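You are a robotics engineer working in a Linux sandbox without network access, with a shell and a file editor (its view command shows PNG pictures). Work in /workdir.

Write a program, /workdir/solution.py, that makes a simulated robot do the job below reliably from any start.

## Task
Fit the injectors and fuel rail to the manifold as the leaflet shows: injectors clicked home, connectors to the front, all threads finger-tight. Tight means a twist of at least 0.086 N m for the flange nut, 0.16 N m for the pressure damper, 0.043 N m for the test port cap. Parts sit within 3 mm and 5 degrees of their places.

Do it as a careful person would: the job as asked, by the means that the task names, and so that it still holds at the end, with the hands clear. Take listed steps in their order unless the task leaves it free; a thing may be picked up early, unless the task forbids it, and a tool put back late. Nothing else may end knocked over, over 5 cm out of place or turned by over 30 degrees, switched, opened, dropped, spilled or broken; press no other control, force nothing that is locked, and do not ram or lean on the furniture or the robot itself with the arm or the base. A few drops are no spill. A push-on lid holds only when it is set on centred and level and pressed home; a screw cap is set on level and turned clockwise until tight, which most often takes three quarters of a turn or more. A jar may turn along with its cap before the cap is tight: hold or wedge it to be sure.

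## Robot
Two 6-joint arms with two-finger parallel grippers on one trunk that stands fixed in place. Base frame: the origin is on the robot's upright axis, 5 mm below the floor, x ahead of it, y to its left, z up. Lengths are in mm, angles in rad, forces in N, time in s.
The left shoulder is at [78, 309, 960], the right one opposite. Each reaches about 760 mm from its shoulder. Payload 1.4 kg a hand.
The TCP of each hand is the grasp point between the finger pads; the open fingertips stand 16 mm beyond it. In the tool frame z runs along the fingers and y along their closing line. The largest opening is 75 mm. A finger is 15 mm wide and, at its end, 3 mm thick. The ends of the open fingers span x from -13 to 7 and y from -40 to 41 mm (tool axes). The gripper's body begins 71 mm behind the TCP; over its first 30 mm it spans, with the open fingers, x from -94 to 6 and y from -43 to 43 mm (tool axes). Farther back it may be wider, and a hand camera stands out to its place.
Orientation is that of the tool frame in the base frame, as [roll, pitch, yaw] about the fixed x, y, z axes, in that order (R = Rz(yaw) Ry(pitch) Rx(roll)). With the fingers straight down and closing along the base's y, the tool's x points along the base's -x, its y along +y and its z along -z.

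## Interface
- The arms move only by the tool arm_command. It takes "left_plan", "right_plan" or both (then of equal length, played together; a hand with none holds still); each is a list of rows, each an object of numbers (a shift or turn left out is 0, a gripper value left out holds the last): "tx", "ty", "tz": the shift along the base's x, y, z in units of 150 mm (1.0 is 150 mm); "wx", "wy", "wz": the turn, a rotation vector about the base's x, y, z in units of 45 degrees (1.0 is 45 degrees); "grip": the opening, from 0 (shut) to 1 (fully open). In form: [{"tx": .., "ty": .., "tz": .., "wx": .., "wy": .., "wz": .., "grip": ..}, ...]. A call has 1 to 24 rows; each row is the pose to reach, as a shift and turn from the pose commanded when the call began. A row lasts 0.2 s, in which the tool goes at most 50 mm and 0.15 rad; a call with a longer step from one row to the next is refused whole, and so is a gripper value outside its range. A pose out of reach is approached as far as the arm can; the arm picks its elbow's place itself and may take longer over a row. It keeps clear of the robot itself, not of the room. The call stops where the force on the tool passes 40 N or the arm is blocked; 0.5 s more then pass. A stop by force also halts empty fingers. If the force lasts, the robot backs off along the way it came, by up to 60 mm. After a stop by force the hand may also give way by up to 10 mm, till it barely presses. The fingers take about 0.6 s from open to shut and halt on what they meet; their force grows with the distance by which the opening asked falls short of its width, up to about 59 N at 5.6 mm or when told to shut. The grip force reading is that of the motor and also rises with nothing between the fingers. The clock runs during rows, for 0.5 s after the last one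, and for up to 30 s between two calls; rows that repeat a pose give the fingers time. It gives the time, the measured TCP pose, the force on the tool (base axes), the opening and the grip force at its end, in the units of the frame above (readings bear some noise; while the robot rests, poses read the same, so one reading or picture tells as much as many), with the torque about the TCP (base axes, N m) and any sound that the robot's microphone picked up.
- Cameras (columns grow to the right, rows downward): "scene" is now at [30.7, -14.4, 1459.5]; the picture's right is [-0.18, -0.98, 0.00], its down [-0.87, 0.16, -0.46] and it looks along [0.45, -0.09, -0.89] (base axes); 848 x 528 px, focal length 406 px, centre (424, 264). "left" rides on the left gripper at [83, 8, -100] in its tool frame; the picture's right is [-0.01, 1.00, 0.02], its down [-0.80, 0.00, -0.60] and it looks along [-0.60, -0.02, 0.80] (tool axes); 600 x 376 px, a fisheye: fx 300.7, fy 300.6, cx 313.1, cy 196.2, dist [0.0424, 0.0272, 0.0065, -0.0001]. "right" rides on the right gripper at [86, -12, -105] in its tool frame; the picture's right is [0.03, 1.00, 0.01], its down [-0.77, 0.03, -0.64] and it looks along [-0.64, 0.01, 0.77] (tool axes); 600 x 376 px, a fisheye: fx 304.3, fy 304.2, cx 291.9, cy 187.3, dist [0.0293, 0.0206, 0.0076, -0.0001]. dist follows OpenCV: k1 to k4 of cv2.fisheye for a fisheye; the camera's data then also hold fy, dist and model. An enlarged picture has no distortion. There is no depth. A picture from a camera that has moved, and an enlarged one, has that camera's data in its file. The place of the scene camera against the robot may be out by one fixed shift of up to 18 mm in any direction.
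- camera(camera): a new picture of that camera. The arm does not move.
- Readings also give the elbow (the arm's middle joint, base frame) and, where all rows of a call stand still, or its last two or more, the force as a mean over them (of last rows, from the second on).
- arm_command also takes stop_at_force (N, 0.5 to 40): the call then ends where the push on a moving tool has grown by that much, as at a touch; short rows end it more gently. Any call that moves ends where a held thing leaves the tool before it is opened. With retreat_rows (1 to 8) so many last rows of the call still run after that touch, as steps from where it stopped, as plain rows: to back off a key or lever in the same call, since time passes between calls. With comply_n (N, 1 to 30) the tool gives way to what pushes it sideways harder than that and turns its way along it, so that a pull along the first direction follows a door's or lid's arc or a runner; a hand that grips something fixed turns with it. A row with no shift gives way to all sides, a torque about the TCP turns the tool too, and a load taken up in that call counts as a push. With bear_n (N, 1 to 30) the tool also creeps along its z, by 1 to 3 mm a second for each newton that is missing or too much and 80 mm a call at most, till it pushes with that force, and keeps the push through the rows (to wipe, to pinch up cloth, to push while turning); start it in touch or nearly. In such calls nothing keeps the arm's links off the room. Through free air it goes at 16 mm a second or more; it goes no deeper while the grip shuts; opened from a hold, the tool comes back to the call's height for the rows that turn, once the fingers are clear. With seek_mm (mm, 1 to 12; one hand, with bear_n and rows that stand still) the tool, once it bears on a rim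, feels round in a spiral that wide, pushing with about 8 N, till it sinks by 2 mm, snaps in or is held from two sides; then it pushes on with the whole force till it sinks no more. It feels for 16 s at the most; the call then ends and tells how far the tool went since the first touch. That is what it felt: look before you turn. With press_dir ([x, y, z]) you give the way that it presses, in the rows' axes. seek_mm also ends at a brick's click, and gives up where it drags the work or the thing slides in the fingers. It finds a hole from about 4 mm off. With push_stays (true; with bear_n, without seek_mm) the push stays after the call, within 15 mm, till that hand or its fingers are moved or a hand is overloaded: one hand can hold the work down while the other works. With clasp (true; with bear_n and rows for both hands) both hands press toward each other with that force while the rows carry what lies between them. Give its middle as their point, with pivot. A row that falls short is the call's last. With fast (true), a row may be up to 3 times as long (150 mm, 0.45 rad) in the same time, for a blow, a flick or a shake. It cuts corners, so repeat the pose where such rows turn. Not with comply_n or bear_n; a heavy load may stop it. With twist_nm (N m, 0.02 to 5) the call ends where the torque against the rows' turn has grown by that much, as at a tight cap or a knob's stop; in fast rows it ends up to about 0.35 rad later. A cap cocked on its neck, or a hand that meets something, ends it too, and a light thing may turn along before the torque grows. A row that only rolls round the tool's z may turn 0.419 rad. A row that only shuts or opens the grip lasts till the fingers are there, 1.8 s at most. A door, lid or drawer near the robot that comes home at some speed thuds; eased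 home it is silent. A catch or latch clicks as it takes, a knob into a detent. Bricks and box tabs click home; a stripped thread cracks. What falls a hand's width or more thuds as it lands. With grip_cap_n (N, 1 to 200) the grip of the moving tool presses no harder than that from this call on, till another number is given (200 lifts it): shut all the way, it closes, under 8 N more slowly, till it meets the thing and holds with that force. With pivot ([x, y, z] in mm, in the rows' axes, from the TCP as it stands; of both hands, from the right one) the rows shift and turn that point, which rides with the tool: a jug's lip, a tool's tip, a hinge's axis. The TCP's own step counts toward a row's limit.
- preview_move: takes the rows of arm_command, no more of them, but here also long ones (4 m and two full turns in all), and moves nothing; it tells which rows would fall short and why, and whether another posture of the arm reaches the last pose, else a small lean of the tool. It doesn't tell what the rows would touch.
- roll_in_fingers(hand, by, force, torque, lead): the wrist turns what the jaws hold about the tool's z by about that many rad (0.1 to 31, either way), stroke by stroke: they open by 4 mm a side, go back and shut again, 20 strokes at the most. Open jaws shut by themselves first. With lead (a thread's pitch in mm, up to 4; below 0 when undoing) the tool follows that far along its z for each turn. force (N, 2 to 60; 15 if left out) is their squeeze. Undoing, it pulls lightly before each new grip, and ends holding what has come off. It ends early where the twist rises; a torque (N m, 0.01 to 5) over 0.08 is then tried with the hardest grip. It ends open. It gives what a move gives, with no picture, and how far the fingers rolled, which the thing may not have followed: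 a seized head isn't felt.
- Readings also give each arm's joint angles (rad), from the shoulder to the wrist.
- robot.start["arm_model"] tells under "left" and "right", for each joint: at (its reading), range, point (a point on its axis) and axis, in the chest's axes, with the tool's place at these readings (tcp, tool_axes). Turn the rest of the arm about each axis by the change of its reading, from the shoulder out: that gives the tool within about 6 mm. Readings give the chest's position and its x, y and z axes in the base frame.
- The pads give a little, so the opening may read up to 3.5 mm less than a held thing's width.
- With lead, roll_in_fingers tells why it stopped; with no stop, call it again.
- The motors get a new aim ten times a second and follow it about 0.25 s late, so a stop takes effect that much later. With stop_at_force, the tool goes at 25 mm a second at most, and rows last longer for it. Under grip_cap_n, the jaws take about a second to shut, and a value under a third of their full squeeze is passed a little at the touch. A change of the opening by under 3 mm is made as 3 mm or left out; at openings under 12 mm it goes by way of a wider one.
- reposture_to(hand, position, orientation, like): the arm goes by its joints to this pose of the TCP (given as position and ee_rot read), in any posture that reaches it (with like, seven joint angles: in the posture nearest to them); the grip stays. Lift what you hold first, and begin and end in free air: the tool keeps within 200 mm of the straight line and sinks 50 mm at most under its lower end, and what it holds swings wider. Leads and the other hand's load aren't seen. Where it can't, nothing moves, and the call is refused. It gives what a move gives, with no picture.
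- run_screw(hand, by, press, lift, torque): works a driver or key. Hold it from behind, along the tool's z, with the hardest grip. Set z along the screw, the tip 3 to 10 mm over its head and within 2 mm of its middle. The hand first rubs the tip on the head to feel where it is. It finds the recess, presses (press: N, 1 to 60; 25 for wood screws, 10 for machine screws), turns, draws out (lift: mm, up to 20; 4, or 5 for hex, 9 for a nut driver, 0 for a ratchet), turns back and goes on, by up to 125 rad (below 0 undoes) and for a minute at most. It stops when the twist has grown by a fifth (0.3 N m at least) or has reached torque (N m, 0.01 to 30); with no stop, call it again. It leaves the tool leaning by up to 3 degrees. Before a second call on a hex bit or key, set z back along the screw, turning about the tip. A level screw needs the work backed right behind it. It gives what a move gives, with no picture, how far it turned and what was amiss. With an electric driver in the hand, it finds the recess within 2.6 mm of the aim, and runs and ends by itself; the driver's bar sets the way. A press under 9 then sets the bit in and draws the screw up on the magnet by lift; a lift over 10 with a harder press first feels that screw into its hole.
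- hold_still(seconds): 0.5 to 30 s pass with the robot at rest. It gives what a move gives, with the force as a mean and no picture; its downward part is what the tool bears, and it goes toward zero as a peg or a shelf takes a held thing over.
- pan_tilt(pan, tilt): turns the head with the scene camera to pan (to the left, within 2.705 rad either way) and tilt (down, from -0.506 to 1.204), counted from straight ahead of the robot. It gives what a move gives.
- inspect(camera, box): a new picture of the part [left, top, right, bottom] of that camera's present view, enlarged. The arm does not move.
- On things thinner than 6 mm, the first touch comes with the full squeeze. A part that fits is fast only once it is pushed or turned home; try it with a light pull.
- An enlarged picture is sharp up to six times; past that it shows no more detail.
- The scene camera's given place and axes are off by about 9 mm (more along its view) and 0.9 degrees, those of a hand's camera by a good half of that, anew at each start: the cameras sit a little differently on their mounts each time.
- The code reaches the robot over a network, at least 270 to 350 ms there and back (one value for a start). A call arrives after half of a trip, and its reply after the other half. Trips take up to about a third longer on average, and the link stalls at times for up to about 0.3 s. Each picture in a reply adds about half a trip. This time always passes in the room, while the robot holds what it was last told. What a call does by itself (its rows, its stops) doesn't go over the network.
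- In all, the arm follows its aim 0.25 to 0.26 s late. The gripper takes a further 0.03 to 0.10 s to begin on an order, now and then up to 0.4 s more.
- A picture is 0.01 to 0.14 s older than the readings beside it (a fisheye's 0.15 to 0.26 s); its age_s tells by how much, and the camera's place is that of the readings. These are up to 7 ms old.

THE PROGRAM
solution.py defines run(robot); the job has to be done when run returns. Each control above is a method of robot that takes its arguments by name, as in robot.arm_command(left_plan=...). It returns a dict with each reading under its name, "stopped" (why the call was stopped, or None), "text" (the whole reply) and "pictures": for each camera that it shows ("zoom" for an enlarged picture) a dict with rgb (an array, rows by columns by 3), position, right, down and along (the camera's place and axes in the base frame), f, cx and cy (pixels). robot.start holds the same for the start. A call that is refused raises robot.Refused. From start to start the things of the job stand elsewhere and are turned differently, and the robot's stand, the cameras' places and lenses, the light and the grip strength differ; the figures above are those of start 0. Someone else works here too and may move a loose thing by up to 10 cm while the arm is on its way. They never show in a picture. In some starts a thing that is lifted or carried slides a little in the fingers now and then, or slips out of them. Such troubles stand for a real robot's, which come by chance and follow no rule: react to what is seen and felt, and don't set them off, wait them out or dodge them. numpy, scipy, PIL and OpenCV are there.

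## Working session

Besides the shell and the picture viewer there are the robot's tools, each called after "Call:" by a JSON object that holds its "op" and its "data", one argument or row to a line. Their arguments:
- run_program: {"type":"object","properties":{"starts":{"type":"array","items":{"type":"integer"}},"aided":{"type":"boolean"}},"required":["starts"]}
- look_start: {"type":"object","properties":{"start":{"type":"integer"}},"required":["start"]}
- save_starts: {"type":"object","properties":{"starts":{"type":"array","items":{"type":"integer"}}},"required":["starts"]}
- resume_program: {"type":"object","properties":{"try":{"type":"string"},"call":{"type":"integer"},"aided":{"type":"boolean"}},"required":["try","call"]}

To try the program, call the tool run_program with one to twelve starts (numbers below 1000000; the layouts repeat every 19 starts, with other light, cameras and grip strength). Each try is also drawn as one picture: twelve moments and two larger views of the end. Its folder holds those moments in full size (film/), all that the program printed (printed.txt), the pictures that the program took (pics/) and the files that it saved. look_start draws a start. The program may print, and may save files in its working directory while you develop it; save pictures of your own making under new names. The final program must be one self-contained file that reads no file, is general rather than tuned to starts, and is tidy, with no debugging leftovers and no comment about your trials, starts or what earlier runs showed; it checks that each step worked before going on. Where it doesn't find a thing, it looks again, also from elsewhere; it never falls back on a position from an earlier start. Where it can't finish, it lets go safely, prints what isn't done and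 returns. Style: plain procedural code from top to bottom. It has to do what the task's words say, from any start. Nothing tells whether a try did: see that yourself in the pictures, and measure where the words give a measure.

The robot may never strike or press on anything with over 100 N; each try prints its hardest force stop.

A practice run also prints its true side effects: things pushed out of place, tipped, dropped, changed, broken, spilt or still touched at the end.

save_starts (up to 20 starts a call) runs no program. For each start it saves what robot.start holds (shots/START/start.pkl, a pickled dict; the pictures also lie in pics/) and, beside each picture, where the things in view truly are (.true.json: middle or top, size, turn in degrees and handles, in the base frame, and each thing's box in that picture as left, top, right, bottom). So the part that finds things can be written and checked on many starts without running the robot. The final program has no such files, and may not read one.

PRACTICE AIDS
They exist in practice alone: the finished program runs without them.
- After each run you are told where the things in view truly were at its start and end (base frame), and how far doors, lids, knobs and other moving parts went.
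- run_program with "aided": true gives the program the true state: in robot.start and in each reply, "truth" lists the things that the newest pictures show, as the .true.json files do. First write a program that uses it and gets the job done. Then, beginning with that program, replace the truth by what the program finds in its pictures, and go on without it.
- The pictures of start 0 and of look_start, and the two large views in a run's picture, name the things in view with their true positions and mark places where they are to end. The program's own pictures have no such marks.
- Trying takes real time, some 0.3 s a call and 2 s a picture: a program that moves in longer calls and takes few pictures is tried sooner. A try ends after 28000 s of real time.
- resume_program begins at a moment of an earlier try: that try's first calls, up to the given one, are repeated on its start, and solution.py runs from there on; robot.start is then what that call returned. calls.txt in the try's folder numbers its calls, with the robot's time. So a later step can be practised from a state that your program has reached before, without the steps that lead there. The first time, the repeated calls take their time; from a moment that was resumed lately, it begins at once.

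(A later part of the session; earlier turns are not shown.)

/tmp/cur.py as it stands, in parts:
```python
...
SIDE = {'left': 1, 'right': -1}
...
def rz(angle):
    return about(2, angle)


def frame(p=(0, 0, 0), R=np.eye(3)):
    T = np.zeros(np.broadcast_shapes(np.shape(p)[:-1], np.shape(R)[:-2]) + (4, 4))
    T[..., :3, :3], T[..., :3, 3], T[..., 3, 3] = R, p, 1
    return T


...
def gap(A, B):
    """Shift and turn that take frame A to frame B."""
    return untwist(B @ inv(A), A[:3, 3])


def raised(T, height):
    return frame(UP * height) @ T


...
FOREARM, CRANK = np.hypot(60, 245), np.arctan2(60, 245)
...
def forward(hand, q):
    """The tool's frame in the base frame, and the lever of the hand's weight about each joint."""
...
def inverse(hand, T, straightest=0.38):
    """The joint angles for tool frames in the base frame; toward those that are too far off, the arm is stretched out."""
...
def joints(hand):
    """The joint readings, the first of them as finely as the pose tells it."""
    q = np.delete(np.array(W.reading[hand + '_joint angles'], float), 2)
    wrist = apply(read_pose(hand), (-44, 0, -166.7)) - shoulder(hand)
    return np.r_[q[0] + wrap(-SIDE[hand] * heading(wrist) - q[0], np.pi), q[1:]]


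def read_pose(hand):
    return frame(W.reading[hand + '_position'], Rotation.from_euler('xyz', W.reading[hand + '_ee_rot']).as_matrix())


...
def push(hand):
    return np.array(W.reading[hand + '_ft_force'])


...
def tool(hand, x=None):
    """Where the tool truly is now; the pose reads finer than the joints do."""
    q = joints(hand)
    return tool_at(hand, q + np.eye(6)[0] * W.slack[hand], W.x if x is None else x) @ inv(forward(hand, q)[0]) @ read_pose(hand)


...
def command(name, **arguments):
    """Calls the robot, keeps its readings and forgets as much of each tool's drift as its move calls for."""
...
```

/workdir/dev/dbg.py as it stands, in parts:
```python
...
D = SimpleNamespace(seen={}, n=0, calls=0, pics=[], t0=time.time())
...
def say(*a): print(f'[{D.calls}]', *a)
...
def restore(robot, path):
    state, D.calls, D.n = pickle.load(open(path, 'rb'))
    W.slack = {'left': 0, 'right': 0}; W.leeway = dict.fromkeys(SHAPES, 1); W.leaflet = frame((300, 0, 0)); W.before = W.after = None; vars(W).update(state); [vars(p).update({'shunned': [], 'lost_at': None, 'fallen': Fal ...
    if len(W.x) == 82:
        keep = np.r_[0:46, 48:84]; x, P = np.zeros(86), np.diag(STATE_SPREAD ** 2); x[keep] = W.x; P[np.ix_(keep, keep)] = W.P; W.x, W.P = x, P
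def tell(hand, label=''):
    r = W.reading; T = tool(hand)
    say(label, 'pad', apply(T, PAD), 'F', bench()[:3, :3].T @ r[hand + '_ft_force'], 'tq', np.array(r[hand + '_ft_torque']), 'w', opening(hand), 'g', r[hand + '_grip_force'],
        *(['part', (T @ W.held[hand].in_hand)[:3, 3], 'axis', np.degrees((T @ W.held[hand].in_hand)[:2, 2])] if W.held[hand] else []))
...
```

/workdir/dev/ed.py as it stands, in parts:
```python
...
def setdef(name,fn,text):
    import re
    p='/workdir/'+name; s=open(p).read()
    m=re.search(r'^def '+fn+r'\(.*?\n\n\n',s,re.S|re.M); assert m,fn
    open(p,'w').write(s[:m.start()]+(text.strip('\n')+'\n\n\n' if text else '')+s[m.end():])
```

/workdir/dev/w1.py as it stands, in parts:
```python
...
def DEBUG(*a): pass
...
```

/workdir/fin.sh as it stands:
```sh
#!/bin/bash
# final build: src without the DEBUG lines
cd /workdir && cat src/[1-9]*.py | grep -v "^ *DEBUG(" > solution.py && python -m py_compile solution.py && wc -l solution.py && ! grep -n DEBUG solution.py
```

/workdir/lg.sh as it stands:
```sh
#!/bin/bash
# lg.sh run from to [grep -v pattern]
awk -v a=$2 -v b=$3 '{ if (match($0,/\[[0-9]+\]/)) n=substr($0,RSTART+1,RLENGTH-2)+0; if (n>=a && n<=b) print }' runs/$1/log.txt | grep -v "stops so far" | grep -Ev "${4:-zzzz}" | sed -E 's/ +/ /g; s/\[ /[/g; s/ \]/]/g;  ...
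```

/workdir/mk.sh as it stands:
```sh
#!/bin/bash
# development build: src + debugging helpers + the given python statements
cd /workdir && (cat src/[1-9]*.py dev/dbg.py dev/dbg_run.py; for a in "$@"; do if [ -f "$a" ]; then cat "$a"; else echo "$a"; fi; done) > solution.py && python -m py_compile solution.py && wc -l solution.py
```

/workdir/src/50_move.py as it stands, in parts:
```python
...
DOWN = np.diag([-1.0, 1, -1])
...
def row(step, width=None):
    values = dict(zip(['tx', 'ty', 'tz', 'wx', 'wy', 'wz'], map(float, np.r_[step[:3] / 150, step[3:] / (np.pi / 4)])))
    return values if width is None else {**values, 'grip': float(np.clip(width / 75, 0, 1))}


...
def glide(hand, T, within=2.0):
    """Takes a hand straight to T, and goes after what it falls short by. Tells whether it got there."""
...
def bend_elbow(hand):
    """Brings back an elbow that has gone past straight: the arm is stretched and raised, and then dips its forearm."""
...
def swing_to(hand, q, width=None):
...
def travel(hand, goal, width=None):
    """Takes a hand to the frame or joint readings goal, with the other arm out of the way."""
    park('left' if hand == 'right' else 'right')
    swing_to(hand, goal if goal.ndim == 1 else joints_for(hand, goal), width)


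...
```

```bash
cd /workdir && cat > dev/x14.py <<'E'
def run(robot):
    restore(robot, '/workdir/runs/074_start278/ck_13.pkl'); D.t0 = time.time()
    hand = 'right'
    fold, rise, dip = np.array([[0, -0.49, 1, -0.51, 0, 0], [0, -1, 0, 1, 0, 0], [0, 0, 1, -1, 0, 0]])
    q = joints(hand); say(q, read_pose(hand)[:3, 3], forward(hand, q)[0][:3, 3])
    straight = q + (CRANK - q[2]) * fold + 0.1 * rise
    for name, step in [('zero', np.zeros(6)), ('straight', gap(read_pose(hand), forward(hand, straight)[0])), ('up', np.r_[0, 0, 30, 0, 0, 0.]), ('in', np.r_[-40, -14, 10, 0, 0, 0.]), ('out', np.r_[10, 3, 0, 0, 0, 0.]), ('far in', np.r_[-150, -50, 100, 0, 0, 0.])]:
        r = robot.preview_move(right_plan=[row(step)]); say(name, step, r['text'][:600].replace('\n', ' | '))
    T = frame((-150, -50, 100)) @ read_pose(hand); q = inverse(hand, T)
    r = command('reposture_to', hand=hand, position=T[:3, 3].tolist(), orientation=Rotation.from_matrix(T[:3, :3]).as_euler('xyz').tolist(), like=np.insert(q, 2, 0).tolist())
    say('want', q, T[:3, 3], 'got', joints(hand), read_pose(hand)[:3, 3], r['time'], r['text'][-500:].replace('\n', ' | '))
E
./mk.sh dev/x14.py
```

```text
2382 solution.py
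```

Call:
{"op": "resume_program", "data": {
  "try": "074_start278",
  "call": 1050
}}

```text
start 278: the program ran to its end; ended at 1899 s after 7 calls; force stops 0; side effects: none; picture: runs/079_start278/film.png
truly, at the start (base frame, mm): injector seal middle [483.0, 380.0, 741.0], turned 178.0 degrees; injector seal middle [415.0, 367.0, 741.0], turned -6.0 degrees; injector seal middle [650.0, 465.0, 741.0], turned 132.0 degrees; injector seal middle [402.0, -267.0, 741.0], turned -73.0 degrees; fuel rail middle [429.0, 67.0, 763.0], turned -88.0 degrees; rail spacer middle [449.0, -183.0, 747.0], turned -21.0 degrees; rail spacer middle [557.0, -279.0, 747.0], turned 9.0 degrees; orange injector middle [453.0, 315.0, 777.0], turned -158.0 degrees; orange injector middle [500.0, 317.0, 777.0], turned -170.0 degrees; orange injector middle [544.0, 318.0, 777.0], turned -152.0 degrees; orange injector middle [592.0, 321.0, 777.0], turned -166.0 degrees; flange nut middle [503.0, 482.0, 740.0], turned -72.0 degrees; flange nut middle [510.0, -300.0, 740.0], turned 160.0 degrees; pressure damper middle [650.0, -54.0, 754.0], turned -97.0 degrees
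truly, at the end (base frame, mm): injector seal middle [513.0, 108.0, 789.0], turned 137.0 degrees; injector seal middle [517.0, 21.0, 789.0], turned -65.0 degrees; injector seal middle [511.0, 196.0, 789.0], turned 106.0 degrees; injector seal middle [521.0, -68.0, 789.0], turned -105.0 degrees; fuel rail middle [534.0, 80.0, 858.0], turned -88.0 degrees; rail spacer middle [551.0, 154.0, 851.0], turned 10.0 degrees; rail spacer middle [557.0, -22.0, 851.0], turned 39.0 degrees; orange injector middle [505.0, 108.0, 812.0], turned -88.0 degrees; orange injector middle [509.0, 20.0, 812.0], turned -88.0 degrees; orange injector middle [512.0, -68.0, 812.0], turned -87.0 degrees; orange injector middle [502.0, 196.0, 812.0], turned -87.0 degrees; flange nut middle [550.0, 154.0, 875.0], turned -43.0 degrees; flange nut middle [557.0, -22.0, 875.0], turned -109.0 degrees; pressure damper middle [372.0, -140.0, 754.0], turned 64.0 degrees; test port cap middle [516.0, 425.0, 743.0], turned 92.0 degrees; leaflet middle [859.0, 77.0, 868.0], turned -75.0 degrees
```

```bash
cd /workdir; cat runs/079_start278/printed.txt runs/079_start278/log.txt 2>/dev/null | sed -E 's/ +/ /g; s/ tq.*//' | cut -c1-800
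```

```text
[1050] [ 0.34 1.34 0.03 1.39 0.85 -0.9 ] [561.5 -30.2 914.5] [561.24 -30.48 914.55]
[1050] zero [0. 0. 0. 0. 0. 0.] every row is in reach
[1050] straight [-16.1 -5.97 48.93 -0. 0. -0. ] every row is in reach
[1050] up [ 0. 0. 30. 0. 0. 0.] every row is in reach
[1050] in [-40. -14. 10. 0. 0. 0.] every row is in reach
[1050] out [10. 3. 0. 0. 0. 0.] every row is in reach
[1050] far in [-150. -50. 100. 0. 0. 0.] every row is in reach
[1051] want [ 0.35 0.29 1.46 1. 0.85 -0.88] [ 411.5 -80.2 1014.5] got [ 0.37 1.23 0.03 1.48 0.87 -0.81] [534.6 -24.4 962.7] 1898.5 0.138, 0.0, 1.473, 1.511, 1.569, -0.005] | left_elbow: [75.1, 353.9, 1222.1] | right_position: [534.6, -24.4, 962.7] | right_ee_rot: [2.96, 0.773, -1.881] | right_ft_force: [10.9, 1.4, 3.7] | right_ft_torque: [0.02, -0.03, 0.05] | right_gripper_width: 27.3 | right_grip_force: 0.0 | right_joint angles: [0.374, 1.232, 0.0, 0.033, 1.48, 0.869, -0.812] | right_elbow: [310.0, -202.0, 1048.0] | chest position: [0.0, 0.0, 960.0] | chest axes: [[1.0, 0.0, 0.0], [0.0, 1.0, 0.0], [0.0, 0.0, 1.0]] | head pan, tilt: [0.159, 0.998]
```

```bash
cd /workdir && tail -12 runs/078_start278/calls.txt; cat > dev/x14.py <<'E'
def run(robot):
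    restore(robot, '/workdir/runs/074_start278/ck_13.pkl'); D.t0 = time.time()
    hand = 'right'
    for name, steps in [('zero', [np.zeros(6)]), ('up', [np.r_[0, 0, 15, 0, 0, 0.]]), ('up', [np.r_[0, 0, 15, 0, 0, 0.], np.r_[0, 0, 30, 0, 0, 0.]]), ('out', [np.r_[3, 1, 0, 0, 0, 0.]]), ('out', [np.r_[10, 3, 0, 0, 0, 0.]] * 4), ('down', [np.r_[0, 0, -15, 0, 0, 0.]]), ('in', [np.r_[-20, -7, 0, 0, 0, 0.]]), ('in', [np.r_[-20, -7, 0, 0, 0, 0.]])]:
        r = command('arm_command', right_plan=[row(s) for s in steps]); say(name, joints(hand), read_pose(hand)[:3, 3], push(hand), r['time'])
E
./mk.sh dev/x14.py
```

```text
1047 1891.9 s arm_command
1048 1893.0 s arm_command
1049 1894.0 s arm_command
1050 1895.1 s arm_command
1051 1897.1 s arm_command
1052 1899.2 s arm_command
1053 1901.8 s arm_command
1054 1903.3 s arm_command
1055 1905.4 s arm_command
1056 1907.4 s arm_command
1057 1909.5 s arm_command
1058 1915.2 s arm_command
2376 solution.py
```

Call:
{"op": "resume_program", "data": {
  "try": "074_start278",
  "call": 1050
}}

```text
start 278: the program ran to its end; ended at 1904 s after 8 calls; force stops 0; side effects: none; picture: runs/080_start278/film.png
truly, at the start (base frame, mm): injector seal middle [483.0, 380.0, 741.0], turned 178.0 degrees; injector seal middle [415.0, 367.0, 741.0], turned -6.0 degrees; injector seal middle [650.0, 465.0, 741.0], turned 132.0 degrees; injector seal middle [402.0, -267.0, 741.0], turned -73.0 degrees; fuel rail middle [429.0, 67.0, 763.0], turned -88.0 degrees; rail spacer middle [449.0, -183.0, 747.0], turned -21.0 degrees; rail spacer middle [557.0, -279.0, 747.0], turned 9.0 degrees; orange injector middle [453.0, 315.0, 777.0], turned -158.0 degrees; orange injector middle [500.0, 317.0, 777.0], turned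 -170.0 degrees; orange injector middle [544.0, 318.0, 777.0], turned -152.0 degrees; orange injector middle [592.0, 321.0, 777.0], turned -166.0 degrees; flange nut middle [503.0, 482.0, 740.0], turned -72.0 degrees; flange nut middle [510.0, -300.0, 740.0], turned 160.0 degrees; pressure damper middle [650.0, -54.0, 754.0], turned -97.0 degrees
truly, at the end (base frame, mm): injector seal middle [513.0, 108.0, 789.0], turned 137.0 degrees; injector seal middle [517.0, 21.0, 789.0], turned -65.0 degrees; injector seal middle [511.0, 196.0, 789.0], turned 106.0 degrees; injector seal middle [521.0, -68.0, 789.0], turned -105.0 degrees; fuel rail middle [534.0, 80.0, 858.0], turned -88.0 degrees; rail spacer middle [551.0, 154.0, 851.0], turned 10.0 degrees; rail spacer middle [557.0, -22.0, 851.0], turned 39.0 degrees; orange injector middle [505.0, 108.0, 812.0], turned -88.0 degrees; orange injector middle [509.0, 20.0, 812.0], turned -88.0 degrees; orange injector middle [512.0, -68.0, 812.0], turned -87.0 degrees; orange injector middle [502.0, 196.0, 812.0], turned -87.0 degrees; flange nut middle [550.0, 154.0, 875.0], turned -43.0 degrees; flange nut middle [557.0, -22.0, 875.0], turned -109.0 degrees; pressure damper middle [372.0, -140.0, 754.0], turned 64.0 degrees; test port cap middle [516.0, 425.0, 743.0], turned 92.0 degrees; leaflet middle [859.0, 77.0, 868.0], turned -75.0 degrees
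```

```bash
cd /workdir; cat runs/080_start278/printed.txt runs/080_start278/log.txt 2>/dev/null | sed -E 's/ +/ /g; s/ tq.*//' | cut -c1-300
```

```text
[1051] zero [ 0.34 1.34 0.03 1.39 0.85 -0.9 ] [561.3 -30.3 914.5] [7.5 1.3 2.6] 1896.1
[1052] up [ 0.34 1.34 0.03 1.39 0.85 -0.9 ] [561.3 -30.3 914.5] [7.2 1.7 2. ] 1897.2
[1053] up [ 0.36 1.26 0.03 1.41 0.87 -0.88] [553. -25. 951.6] [9.8 0.9 3.1] 1898.4
[1054] out [ 0.36 1.26 0.03 1.41 0.87 -0.88] [553. -24.9 951.4] [10.1 1.6 3.1] 1899.5
[1055] out [ 0.36 1.26 0.03 1.4 0.87 -0.87] [556.8 -23.5 952.2] [11. 2.7 5. ] 1901.1
[1056] down [ 0.36 1.29 0.03 1.36 0.87 -0.86] [563.5 -21.7 942.1] [11.1 2.4 4.8] 1902.1
[1057] in [ 0.36 1.29 0.03 1.36 0.87 -0.86] [563.5 -21.7 942.2] [10.7 1.5 4.5] 1903.2
[1058] in [ 0.36 1.29 0.03 1.36 0.87 -0.86] [563.5 -21.7 942.2] [10.7 1.7 5.8] 1904.2
```

```bash
cd /workdir && cat > dev/x14.py <<'E'
def run(robot):
    restore(robot, '/workdir/runs/074_start278/ck_13.pkl'); D.t0 = time.time()
    hand = 'right'
    fold, rise, dip = np.array([[0, -0.49, 1, -0.51, 0, 0], [0, -1, 0, 1, 0, 0], [0, 0, 1, -1, 0, 0]])
    def go(name, q):
        T = forward(hand, q)[0]
        r = command('reposture_to', hand=hand, position=T[:3, 3].tolist(), orientation=Rotation.from_matrix(T[:3, :3]).as_euler('xyz').tolist(), like=np.insert(q, 2, 0).tolist())
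        say(name, q, '->', joints(hand), read_pose(hand)[:3, 3] - T[:3, 3], push(hand), r['time'])
    def rows(name, steps):
        r = command('arm_command', right_plan=[row(np.r_[s, 0, 0, 0.]) for s in steps]); say(name, joints(hand), read_pose(hand)[:3, 3], push(hand), r['time'])
    go('same', joints(hand))
    go('raise', joints(hand) + [0, -0.15, 0, 0, 0, 0])
    q = joints(hand); s = q + (CRANK - q[2]) * fold
    go('straight', s)
    rows('out', [(8, 3, 2)] * 3)
    rows('down', [(3, 1, -15)] * 2)
    go('dip', s + 0.12 * dip)
    go('bent', s + 0.12 * dip + 0.4 * fold)
    go('bent', s + 0.12 * dip + 0.8 * fold)
E
./mk.sh dev/x14.py
```

```text
2390 solution.py
```

Call:
{"op": "resume_program", "data": {
  "try": "074_start278",
  "call": 1050
}}

```text
start 278: the program ran to its end; ended at 1906 s after 8 calls; force stops 0; side effects: none; picture: runs/081_start278/film.png
truly, at the start (base frame, mm): injector seal middle [483.0, 380.0, 741.0], turned 178.0 degrees; injector seal middle [415.0, 367.0, 741.0], turned -6.0 degrees; injector seal middle [650.0, 465.0, 741.0], turned 132.0 degrees; injector seal middle [402.0, -267.0, 741.0], turned -73.0 degrees; fuel rail middle [429.0, 67.0, 763.0], turned -88.0 degrees; rail spacer middle [449.0, -183.0, 747.0], turned -21.0 degrees; rail spacer middle [557.0, -279.0, 747.0], turned 9.0 degrees; orange injector middle [453.0, 315.0, 777.0], turned -158.0 degrees; orange injector middle [500.0, 317.0, 777.0], turned -170.0 degrees; orange injector middle [544.0, 318.0, 777.0], turned -152.0 degrees; orange injector middle [592.0, 321.0, 777.0], turned -166.0 degrees; flange nut middle [503.0, 482.0, 740.0], turned -72.0 degrees; flange nut middle [510.0, -300.0, 740.0], turned 160.0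 degrees; pressure damper middle [650.0, -54.0, 754.0], turned -97.0 degrees
truly, at the end (base frame, mm): injector seal middle [513.0, 108.0, 789.0], turned 137.0 degrees; injector seal middle [517.0, 21.0, 789.0], turned -65.0 degrees; injector seal middle [511.0, 196.0, 789.0], turned 106.0 degrees; injector seal middle [521.0, -68.0, 789.0], turned -105.0 degrees; fuel rail middle [534.0, 80.0, 858.0], turned -88.0 degrees; rail spacer middle [551.0, 154.0, 851.0], turned 10.0 degrees; rail spacer middle [557.0, -22.0, 851.0], turned 39.0 degrees; orange injector middle [505.0, 108.0, 812.0], turned -88.0 degrees; orange injector middle [509.0, 20.0, 812.0], turned -88.0 degrees; orange injector middle [512.0, -68.0, 812.0], turned -87.0 degrees; orange injector middle [502.0, 196.0, 812.0], turned -87.0 degrees; flange nut middle [550.0, 154.0, 875.0], turned -43.0 degrees; flange nut middle [557.0, -22.0, 875.0], turned -109.0 degrees; pressure damper middle [372.0, -140.0, 754.0], turned 64.0 degrees; test port cap middle [516.0, 425.0, 743.0], turned 92.0 degrees; leaflet middle [859.0, 77.0, 868.0], turned -75.0 degrees
```

```bash
cd /workdir; cat runs/081_start278/printed.txt runs/081_start278/log.txt 2>/dev/null | sed -E 's/ +/ /g; s/ tq.*//' | cut -c1-300
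```

```text
[1051] same [ 0.34 1.34 0.03 1.39 0.85 -0.9 ] -> [ 0.35 1.34 0.03 1.39 0.85 -0.89] [-0.64 -0.32 -3.65] [8. 1. 1.7] 1896.7
[1052] raise [ 0.35 1.19 0.03 1.39 0.85 -0.89] -> [ 0.35 1.19 0.04 1.38 0.85 -0.89] [ 0.38 0.31 -1.95] [ 0.4 0.2 -0.6] 1898.0
[1053] straight [ 0.35 1.09 0.24 1.28 0.85 -0.89] -> [ 0.35 1.14 0.15 1.33 0.85 -0.89] [-0.03 -0.03 -1.61] [-0.8 0.7 -3. ] 1899.2
[1054] text: right hand out of reach, approached as far as the arm can: row 1 (row 1: the arm can't take that pose from this posture; short by 9.0 mm and 0.0 rad)
[1054] out [ 0.35 1.14 0.15 1.33 0.85 -0.89] [564. -29.5 990.3] [-1.3 0. -1.7] 1900.3
[1055] down [ 0.34 1.23 0.03 1.37 0.85 -0.89] [566.3 -29.2 975.6] [10.1 1.5 5.1] 1901.5
[1056] dip [ 0.35 1.09 0.36 1.16 0.85 -0.89] -> [ 0.35 1.17 0.2 1.25 0.85 -0.89] [-0.62 -0.31 -1.48] [-0.8 0.4 -1.7] 1902.8
[1057] bent [ 0.35 0.9 0.76 0.96 0.85 -0.89] -> [ 0.35 1.25 0.03 1.38 0.85 -0.91] [3.31 0.92 1.01] [9.3 1.7 5. ] 1904.2
[1058] bent [ 0.35 0.7 1.16 0.75 0.85 -0.89] -> [ 0.35 1.25 0.03 1.41 0.85 -0.93] [30.58 10.12 12.44] [9.7 1.5 4.6] 1905.5
```

```bash
cd /workdir && cat > dev/x14.py <<'E'
def run(robot):
    restore(robot, '/workdir/runs/074_start278/ck_13.pkl'); D.t0 = time.time()
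    fold, rise, dip = np.array([[0, -0.49, 1, -0.51, 0, 0], [0, -1, 0, 1, 0, 0], [0, 0, 1, -1, 0, 0]])
    def go(hand, name, q):
        T = forward(hand, q)[0]
        r = command('reposture_to', hand=hand, position=T[:3, 3].tolist(), orientation=Rotation.from_matrix(T[:3, :3]).as_euler('xyz').tolist(), like=np.insert(q, 2, 0).tolist())
        say(name, q, '->', joints(hand), read_pose(hand)[:3, 3] - T[:3, 3], push(hand), r['time'])
    def fix(hand):
        q = joints(hand) + [0, -0.25, 0, 0, 0, 0]; q[2] = max(q[2], 0.05)
        go(hand, 'raise', q)
        q = q + (0.5 - q[2]) * fold; q[3] = 1.53
        go(hand, 'curl', q)
        go(hand, 'bent', q + 0.3 * fold)
        try: swing_to(hand, inverse(hand, frame((130, 550 * SIDE[hand], 1030), rz(1.3 * SIDE[hand]) @ DOWN)))
        except Trouble as t: say(t)
        say('parked', joints(hand))
    globals()['bend_elbow'] = lambda hand: None
    fix('right')
    for hand, q0, q1, q3, q4 in (('right', -0.3, 1.1, 1.1, 1.2), ('right', -0.1, 1.2, 0.9, 2.2), ('left', -0.1, 1.15, 1.3, 1.57), ('left', -0.4, 1.2, 0.8, 0.9)):
        q = np.array([q0, q1 - 0.15, 0.55, q3, q4, -0.5])
        try: travel(hand, q)
        except Trouble as t: say(t); continue
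        for k in range(4):
            glide(hand, raised(tool(hand), 25), 5)
            if joints(hand)[2] < 0.24: break
        tell(hand, f'flipped {k} {joints(hand)}')
        fix(hand)
E
./mk.sh dev/x14.py
```

```text
2398 solution.py
```

Call:
{"op": "resume_program", "data": {
  "try": "074_start278",
  "call": 1050
}}

```text
start 278: the program ran to its end; ended at 2017 s after 84 calls; force stops 0; side effects: none; picture: runs/082_start278/film.png
truly, at the start (base frame, mm): injector seal middle [483.0, 380.0, 741.0], turned 178.0 degrees; injector seal middle [415.0, 367.0, 741.0], turned -6.0 degrees; injector seal middle [650.0, 465.0, 741.0], turned 132.0 degrees; injector seal middle [402.0, -267.0, 741.0], turned -73.0 degrees; fuel rail middle [429.0, 67.0, 763.0], turned -88.0 degrees; rail spacer middle [449.0, -183.0, 747.0], turned -21.0 degrees; rail spacer middle [557.0, -279.0, 747.0], turned 9.0 degrees; orange injector middle [453.0, 315.0, 777.0], turned -158.0 degrees; orange injector middle [500.0, 317.0, 777.0], turned -170.0 degrees; orange injector middle [544.0, 318.0, 777.0], turned -152.0 degrees; orange injector middle [592.0, 321.0, 777.0], turned -166.0 degrees; flange nut middle [503.0, 482.0, 740.0], turned -72.0 degrees; flange nut middle [510.0, -300.0, 740.0], turned 160.0 degrees; pressure damper middle [650.0, -54.0, 754.0], turned -97.0 degrees
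truly, at the end (base frame, mm): injector seal middle [513.0, 108.0, 789.0], turned 137.0 degrees; injector seal middle [517.0, 21.0, 789.0], turned -65.0 degrees; injector seal middle [511.0, 196.0, 789.0], turned 106.0 degrees; injector seal middle [521.0, -68.0, 789.0], turned -105.0 degrees; fuel rail middle [534.0, 80.0, 858.0], turned -88.0 degrees; orange injector middle [505.0, 108.0, 812.0], turned -88.0 degrees; orange injector middle [509.0, 20.0, 812.0], turned -88.0 degrees; orange injector middle [512.0, -68.0, 812.0], turned -87.0 degrees; orange injector middle [502.0, 196.0, 812.0], turned -87.0 degrees; flange nut middle [550.0, 154.0, 875.0], turned -43.0 degrees; flange nut middle [557.0, -22.0, 875.0], turned -109.0 degrees; pressure damper middle [372.0, -140.0, 754.0], turned 64.0 degrees; test port cap middle [516.0, 425.0, 743.0], turned 92.0 degrees
```

```bash
cd /workdir; cat runs/082_start278/printed.txt runs/082_start278/log.txt 2>/dev/null | sed -E 's/ +/ /g; s/ tq.*//' | cut -c1-200
```

```text
[1051] raise [ 0.34 1.09 0.05 1.39 0.85 -0.9 ] -> [ 0.34 1.1 0.03 1.4 0.85 -0.9 ] [ 0.1 0.05 -3.5 ] [12.2 1.4 7.2] 1896.7
[1052] curl [ 0.34 0.87 0.5 1.53 0.85 -0.9 ] -> [ 0.35 0.89 0.46 1.55 0.85 -0.89] [0.02 0.35 1.46] [-2.7 -0.8 -0.2] 1898.0
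[1053] bent [ 0.34 0.72 0.8 1.38 0.85 -0.9 ] -> [ 0.35 0.73 0.79 1.39 0.85 -0.9 ] [ 0.08 0.26 -0.39] [6.2 1.8 1.7] 1899.2
[1054] parked [-1.3 0.13 1.48 1.52 1.57 -0.01]
[1071] flipped 3 [-0.31 0.91 0.32 1.41 1.23 -0.49] pad [ 33.86 -485.83 286.24] F [ 2.98 -0.61 0.1 ]
[1072] raise [-0.31 0.66 0.32 1.41 1.23 -0.49] -> [-0.31 0.68 0.29 1.42 1.23 -0.49] [ 0.8 -0.2 -1.8] [-0.2 -0.4 -0.3] 1927.3
[1073] curl [-0.31 0.57 0.5 1.53 1.23 -0.49] -> [-0.31 0.58 0.49 1.53 1.23 -0.49] [0.31 0.02 0.06] [ 3.4 -1. 2.6] 1928.5
[1074] bent [-0.31 0.43 0.8 1.38 1.23 -0.49] -> [-0.31 0.43 0.8 1.38 1.23 -0.49] [-0.52 0. -0.18] [ 4.6 -2.2 3. ] 1929.7
[1075] parked [-1.29 0.13 1.48 1.52 1.57 0.01]
[1091] flipped 3 [-0.11 0.96 0.38 1.17 2.16 -0.5 ] pad [ 58.03 -544.54 291.6 ] F [ 1.2 0.06 -0.5 ]
[1092] raise [-0.11 0.71 0.38 1.17 2.16 -0.5 ] -> [-0.11 0.7 0.4 1.16 2.15 -0.51] [ 0.12 -0.25 -1.71] [ 3.3 -0.8 2. ] 1955.5
[1093] curl [-0.11 0.65 0.5 1.53 2.16 -0.5 ] -> [-0.11 0.65 0.5 1.53 2.15 -0.5 ] [ 0.95 0.72 -0.26] [ 4.1 -0.6 2.3] 1956.6
[1094] bent [-0.11 0.5 0.8 1.38 2.16 -0.5 ] -> [-0.11 0.5 0.8 1.38 2.15 -0.5 ] [ 0.11 0.56 -1.13] [4.7 0.5 2.8] 1957.9
[1095] parked [-1.3 0.14 1.47 1.53 1.58 0.01]
[1105] text: left hand out of reach, approached as far as the arm can: row 1 (row 1: joint 4 at its end (1 is at the shoulder); short by 7.0 mm and 0.017 rad)
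[1107] text: left hand out of reach, approached as far as the arm can: row 1 (row 1: joint 4 at its end (1 is at the shoulder); short by 7.0 mm and 0.0 rad)
[1109] flipped 3 [-0.1 0.86 0.49 1.44 1.57 -0.49] pad [ 29.71 303.77 247.68] F [ 1.11 0.26 -0.2 ]
[1110] raise [-0.1 0.61 0.49 1.44 1.57 -0.49] -> [-0.1 0.61 0.5 1.43 1.57 -0.49] [1.38 0.07 0.53] [2.7 0.7 1.2] 1981.8
[1111] curl [-0.1 0.61 0.5 1.53 1.57 -0.49] -> [-0.1 0.61 0.5 1.44 1.57 -0.49] [19.67 2.27 7.33] [ 4.2 1. -0.1] 1982.8
[1112] bent [-0.1 0.46 0.8 1.38 1.57 -0.49] -> [-0.1 0.46 0.8 1.38 1.57 -0.49] [-1.05 -0.13 -0.06] [2.6 0.9 1.9] 1984.1
[1113] parked [-1.29 0.14 1.47 1.52 1.58 0.01]
[1130] flipped 3 [-0.4 0.99 0.31 1.14 0.94 -0.5 ] pad [112.11 360.74 272.97] F [-1.52 -0.45 0.4 ]
[1131] raise [-0.4 0.74 0.31 1.14 0.94 -0.5 ] -> [-0.4 0.75 0.3 1.15 0.94 -0.51] [ 0.08 0.22 -1.97] [-1.9 -1. 0. ] 2011.3
[1132] curl [-0.4 0.65 0.5 1.53 0.94 -0.5 ] -> [-0.4 0.67 0.47 1.45 0.94 -0.51] [19.82 8.63 6.74] [-3.8 -3.6 -4.6] 2012.5
[1133] bent [-0.4 0.5 0.8 1.38 0.94 -0.5 ] -> [-0.4 0.51 0.78 1.39 0.94 -0.51] [-0.04 1.04 -0.8 ] [4.5 2.1 2.7] 2013.7
[1134] parked [-1.29 0.13 1.48 1.52 1.58 0. ]
```

```bash
cd /workdir && python - <<'E'
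exec(open('/workdir/dev/ed.py').read())
setdef('src/50_move.py', 'bend_elbow', '''def bend_elbow(hand):
    """Brings back an elbow that has gone past straight: with the arm raised and the wrist curled to its end, it can only bend the right way."""
    q = joints(hand)
    if q[2] > CRANK + 0.02:
        return
    slope = q[1] + q[2] / 2 - 0.25
    for elbow, wrist in ((max(q[2], 0.05), min(q[3], 1.5)), (0.5, 1.53), (0.8, 1.38)):
        q[1:4] = slope - elbow / 2, elbow, wrist
        T = forward(hand, q)[0]
        angles = Rotation.from_matrix(T[:3, :3]).as_euler('xyz')
        command('reposture_to', hand=hand, position=T[:3, 3].tolist(), orientation=angles.tolist(), like=np.insert(q, 2, 0).tolist())
        DEBUG('tell', hand, f'ELBOW {joints(hand)}')
''')
E
./mk.sh "DEADLINE=1500" "RESUME='/workdir/runs/074_start278/ck_13.pkl'"
```

```text
2376 solution.py
```

Call:
{"op": "resume_program", "data": {
  "try": "074_start278",
  "call": 1050,
  "aided": true
}}

```text
start 278: the program ran to its end; ended at 2293 s after 209 calls; force stops 0; side effects: none; picture: runs/083_start278/film.png
truly, at the start (base frame, mm): injector seal middle [483.0, 380.0, 741.0], turned 178.0 degrees; injector seal middle [415.0, 367.0, 741.0], turned -6.0 degrees; injector seal middle [650.0, 465.0, 741.0], turned 132.0 degrees; injector seal middle [402.0, -267.0, 741.0], turned -73.0 degrees; fuel rail middle [429.0, 67.0, 763.0], turned -88.0 degrees; rail spacer middle [449.0, -183.0, 747.0], turned -21.0 degrees; rail spacer middle [557.0, -279.0, 747.0], turned 9.0 degrees; orange injector middle [453.0, 315.0, 777.0], turned -158.0 degrees; orange injector middle [500.0, 317.0, 777.0], turned -170.0 degrees; orange injector middle [544.0, 318.0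, 777.0], turned -152.0 degrees; orange injector middle [592.0, 321.0, 777.0], turned -166.0 degrees; flange nut middle [503.0, 482.0, 740.0], turned -72.0 degrees; flange nut middle [510.0, -300.0, 740.0], turned 160.0 degrees; pressure damper middle [650.0, -54.0, 754.0], turned -97.0 degrees
truly, at the end (base frame, mm): injector seal middle [513.0, 108.0, 789.0], turned 137.0 degrees; injector seal middle [517.0, 21.0, 789.0], turned -65.0 degrees; injector seal middle [511.0, 196.0, 789.0], turned 106.0 degrees; injector seal middle [521.0, -68.0, 789.0], turned -105.0 degrees; fuel rail middle [534.0, 80.0, 858.0], turned -88.0 degrees; rail spacer middle [551.0, 154.0, 851.0], turned 10.0 degrees; orange injector middle [505.0, 108.0, 812.0], turned -88.0 degrees; orange injector middle [509.0, 20.0, 812.0], turned -88.0 degrees; orange injector middle [512.0, -68.0, 812.0], turned -87.0 degrees; orange injector middle [502.0, 196.0, 812.0], turned -87.0 degrees; flange nut middle [550.0, 154.0, 875.0], turned -42.0 degrees; flange nut middle [557.0, -22.0, 875.0], turned -108.0 degrees; pressure damper middle [520.0, -72.0, 892.0], turned 67.0 degrees; test port cap middle [510.0, 194.0, 881.0], turned 152.0 degrees
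[1259] RESULT home 15 real 649 cpu 21 robot 2292.1 troubles 0
```

```bash
cd /workdir; grep -E "ELBOW|TROUBLE|reach" runs/083_start278/log.txt | sed -E 's/ +/ /g; s/ tq.*//' | cut -c1-200; ./lg.sh 074_start50 825 945 "stroke|CHECK|learn|bear|hover|held" | cut -c1-150 | head -40
```

```text
[1051] ELBOW [ 0.35 1.08 0.05 1.39 0.85 -0.89] pad [ 34.59 -93.72 302.57] F [-3.02 -0.59 -4.4 ]
[1052] ELBOW [ 0.35 0.84 0.51 1.52 0.85 -0.89] pad [ -46.48 -118.66 281.82] F [3.93 0.86 2. ]
[1053] ELBOW [ 0.35 0.7 0.81 1.37 0.85 -0.89] pad [ -57.37 -122.02 271.92] F [4.75 1.43 1.4 ]
 [837] locate nut o120 q=0.1 n=377 [1.1 -0.8 1.7 1.7 0.9 2.2] [39.1 -88.8 143.3]
Trouble: the nut did not stay where it was put
[837] TROUBLE the nut did not stay where it was put ['fit_part:2044', 'let_go:1903', 'look_over:1918', 'lose:1644']
 [841] locate nut o121 q=0.3 n=463 [-0.0 1.0 4.9 0.6 0.1 0.3] [37.9 -86.9 139.5]
 [842] locate nut o122 q=0.3 n=478 [-0.4 0.4 2.9 1.0 0.7 12.7] [37.5 -87.5 141.5]
 [843] locate nut o123 q=0.3 n=477 [-0.5 0.3 -0.6 0.5 1.1 -10.9] [37.4 -87.6 141.9]
 [856] identify nut o124 score=0.3 q=0.3 share=0.7 [164.6 -105.3 -0.0] axis [-0. -0. 1.]
 [856] identify nut o125 score=0.3 q=0.3 share=0.2 [148.6 -170.9 -0.1] axis [0. -0. 1.]
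 [857] identify nut o126 score=0.3 q=0.3 share=0.7 [164.4 -105.5 -0.0] axis [-0. -0. 1.]
 [857] identify nut o127 score=0.3 q=0.3 share=0.8 [208.0 176.6 13.3] axis [-0.6 -0.0 -0.7]
 [861] identify nut o128 score=0.3 q=0.3 share=0.2 [148.0 173.8 -0.1] axis [0. 0. 1.]
 [882] identify nut o129 score=0.4 q=0.4 share=1.0 [108.9 -155.3 4.6] axis [0.6 0.0 0.7]
 [893] identify nut o130 score=0.3 q=0.3 share=1.0 [-88.8 -45.0 9.4] axis [0.9 -0.2 -0.0]
 [896] identify nut o131 score=0.4 q=0.4 share=0.5 [86.9 -195.6 10.3] axis [0.0 -0.9 -0.3]
 [907] identify nut o132 score=0.3 q=0.4 share=1.0 [197.1 181.6 6.2] axis [0.5 0.0 0.8]
 [907] identify nut o133 score=0.3 q=0.3 share=0.7 [108.5 146.5 5.0] axis [0.6 -0.0 0.7]
 [911] identify nut o134 score=0.3 q=0.3 share=1.0 [-87.6 -48.7 9.6] axis [0.9 0. 0.1]
 [914] identify nut o135 score=0.5 q=0.5 share=0.6 [117.5 -149.1 12.9] axis [-0.6 0.0 -0.7]
 [924] identify nut o136 score=0.3 q=0.3 share=0.8 [85.5 264.7 13.3] axis [0.5 0.3 -0.7]
 [924] identify nut o137 score=0.7 q=0.7 share=0.4 [117.9 148.1 13.3] axis [-0.6 -0.0 -0.8]
Trouble: no nut is to be found
[938] TROUBLE no nut is to be found ['fit_part:2036']
 [943] locate nut o138 q=0.4 n=517 [0.0 0.5 4.9 1.4 -0.7 27.3] [38.0 -87.4 139.5]
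```

```bash
cd /workdir && ./fin.sh && cp solution.py dev/final_v7.py && cp -r src src_ctx15 && python -m pyflakes solution.py
```

```text
2194 solution.py
python3.13: No module named pyflakes
```

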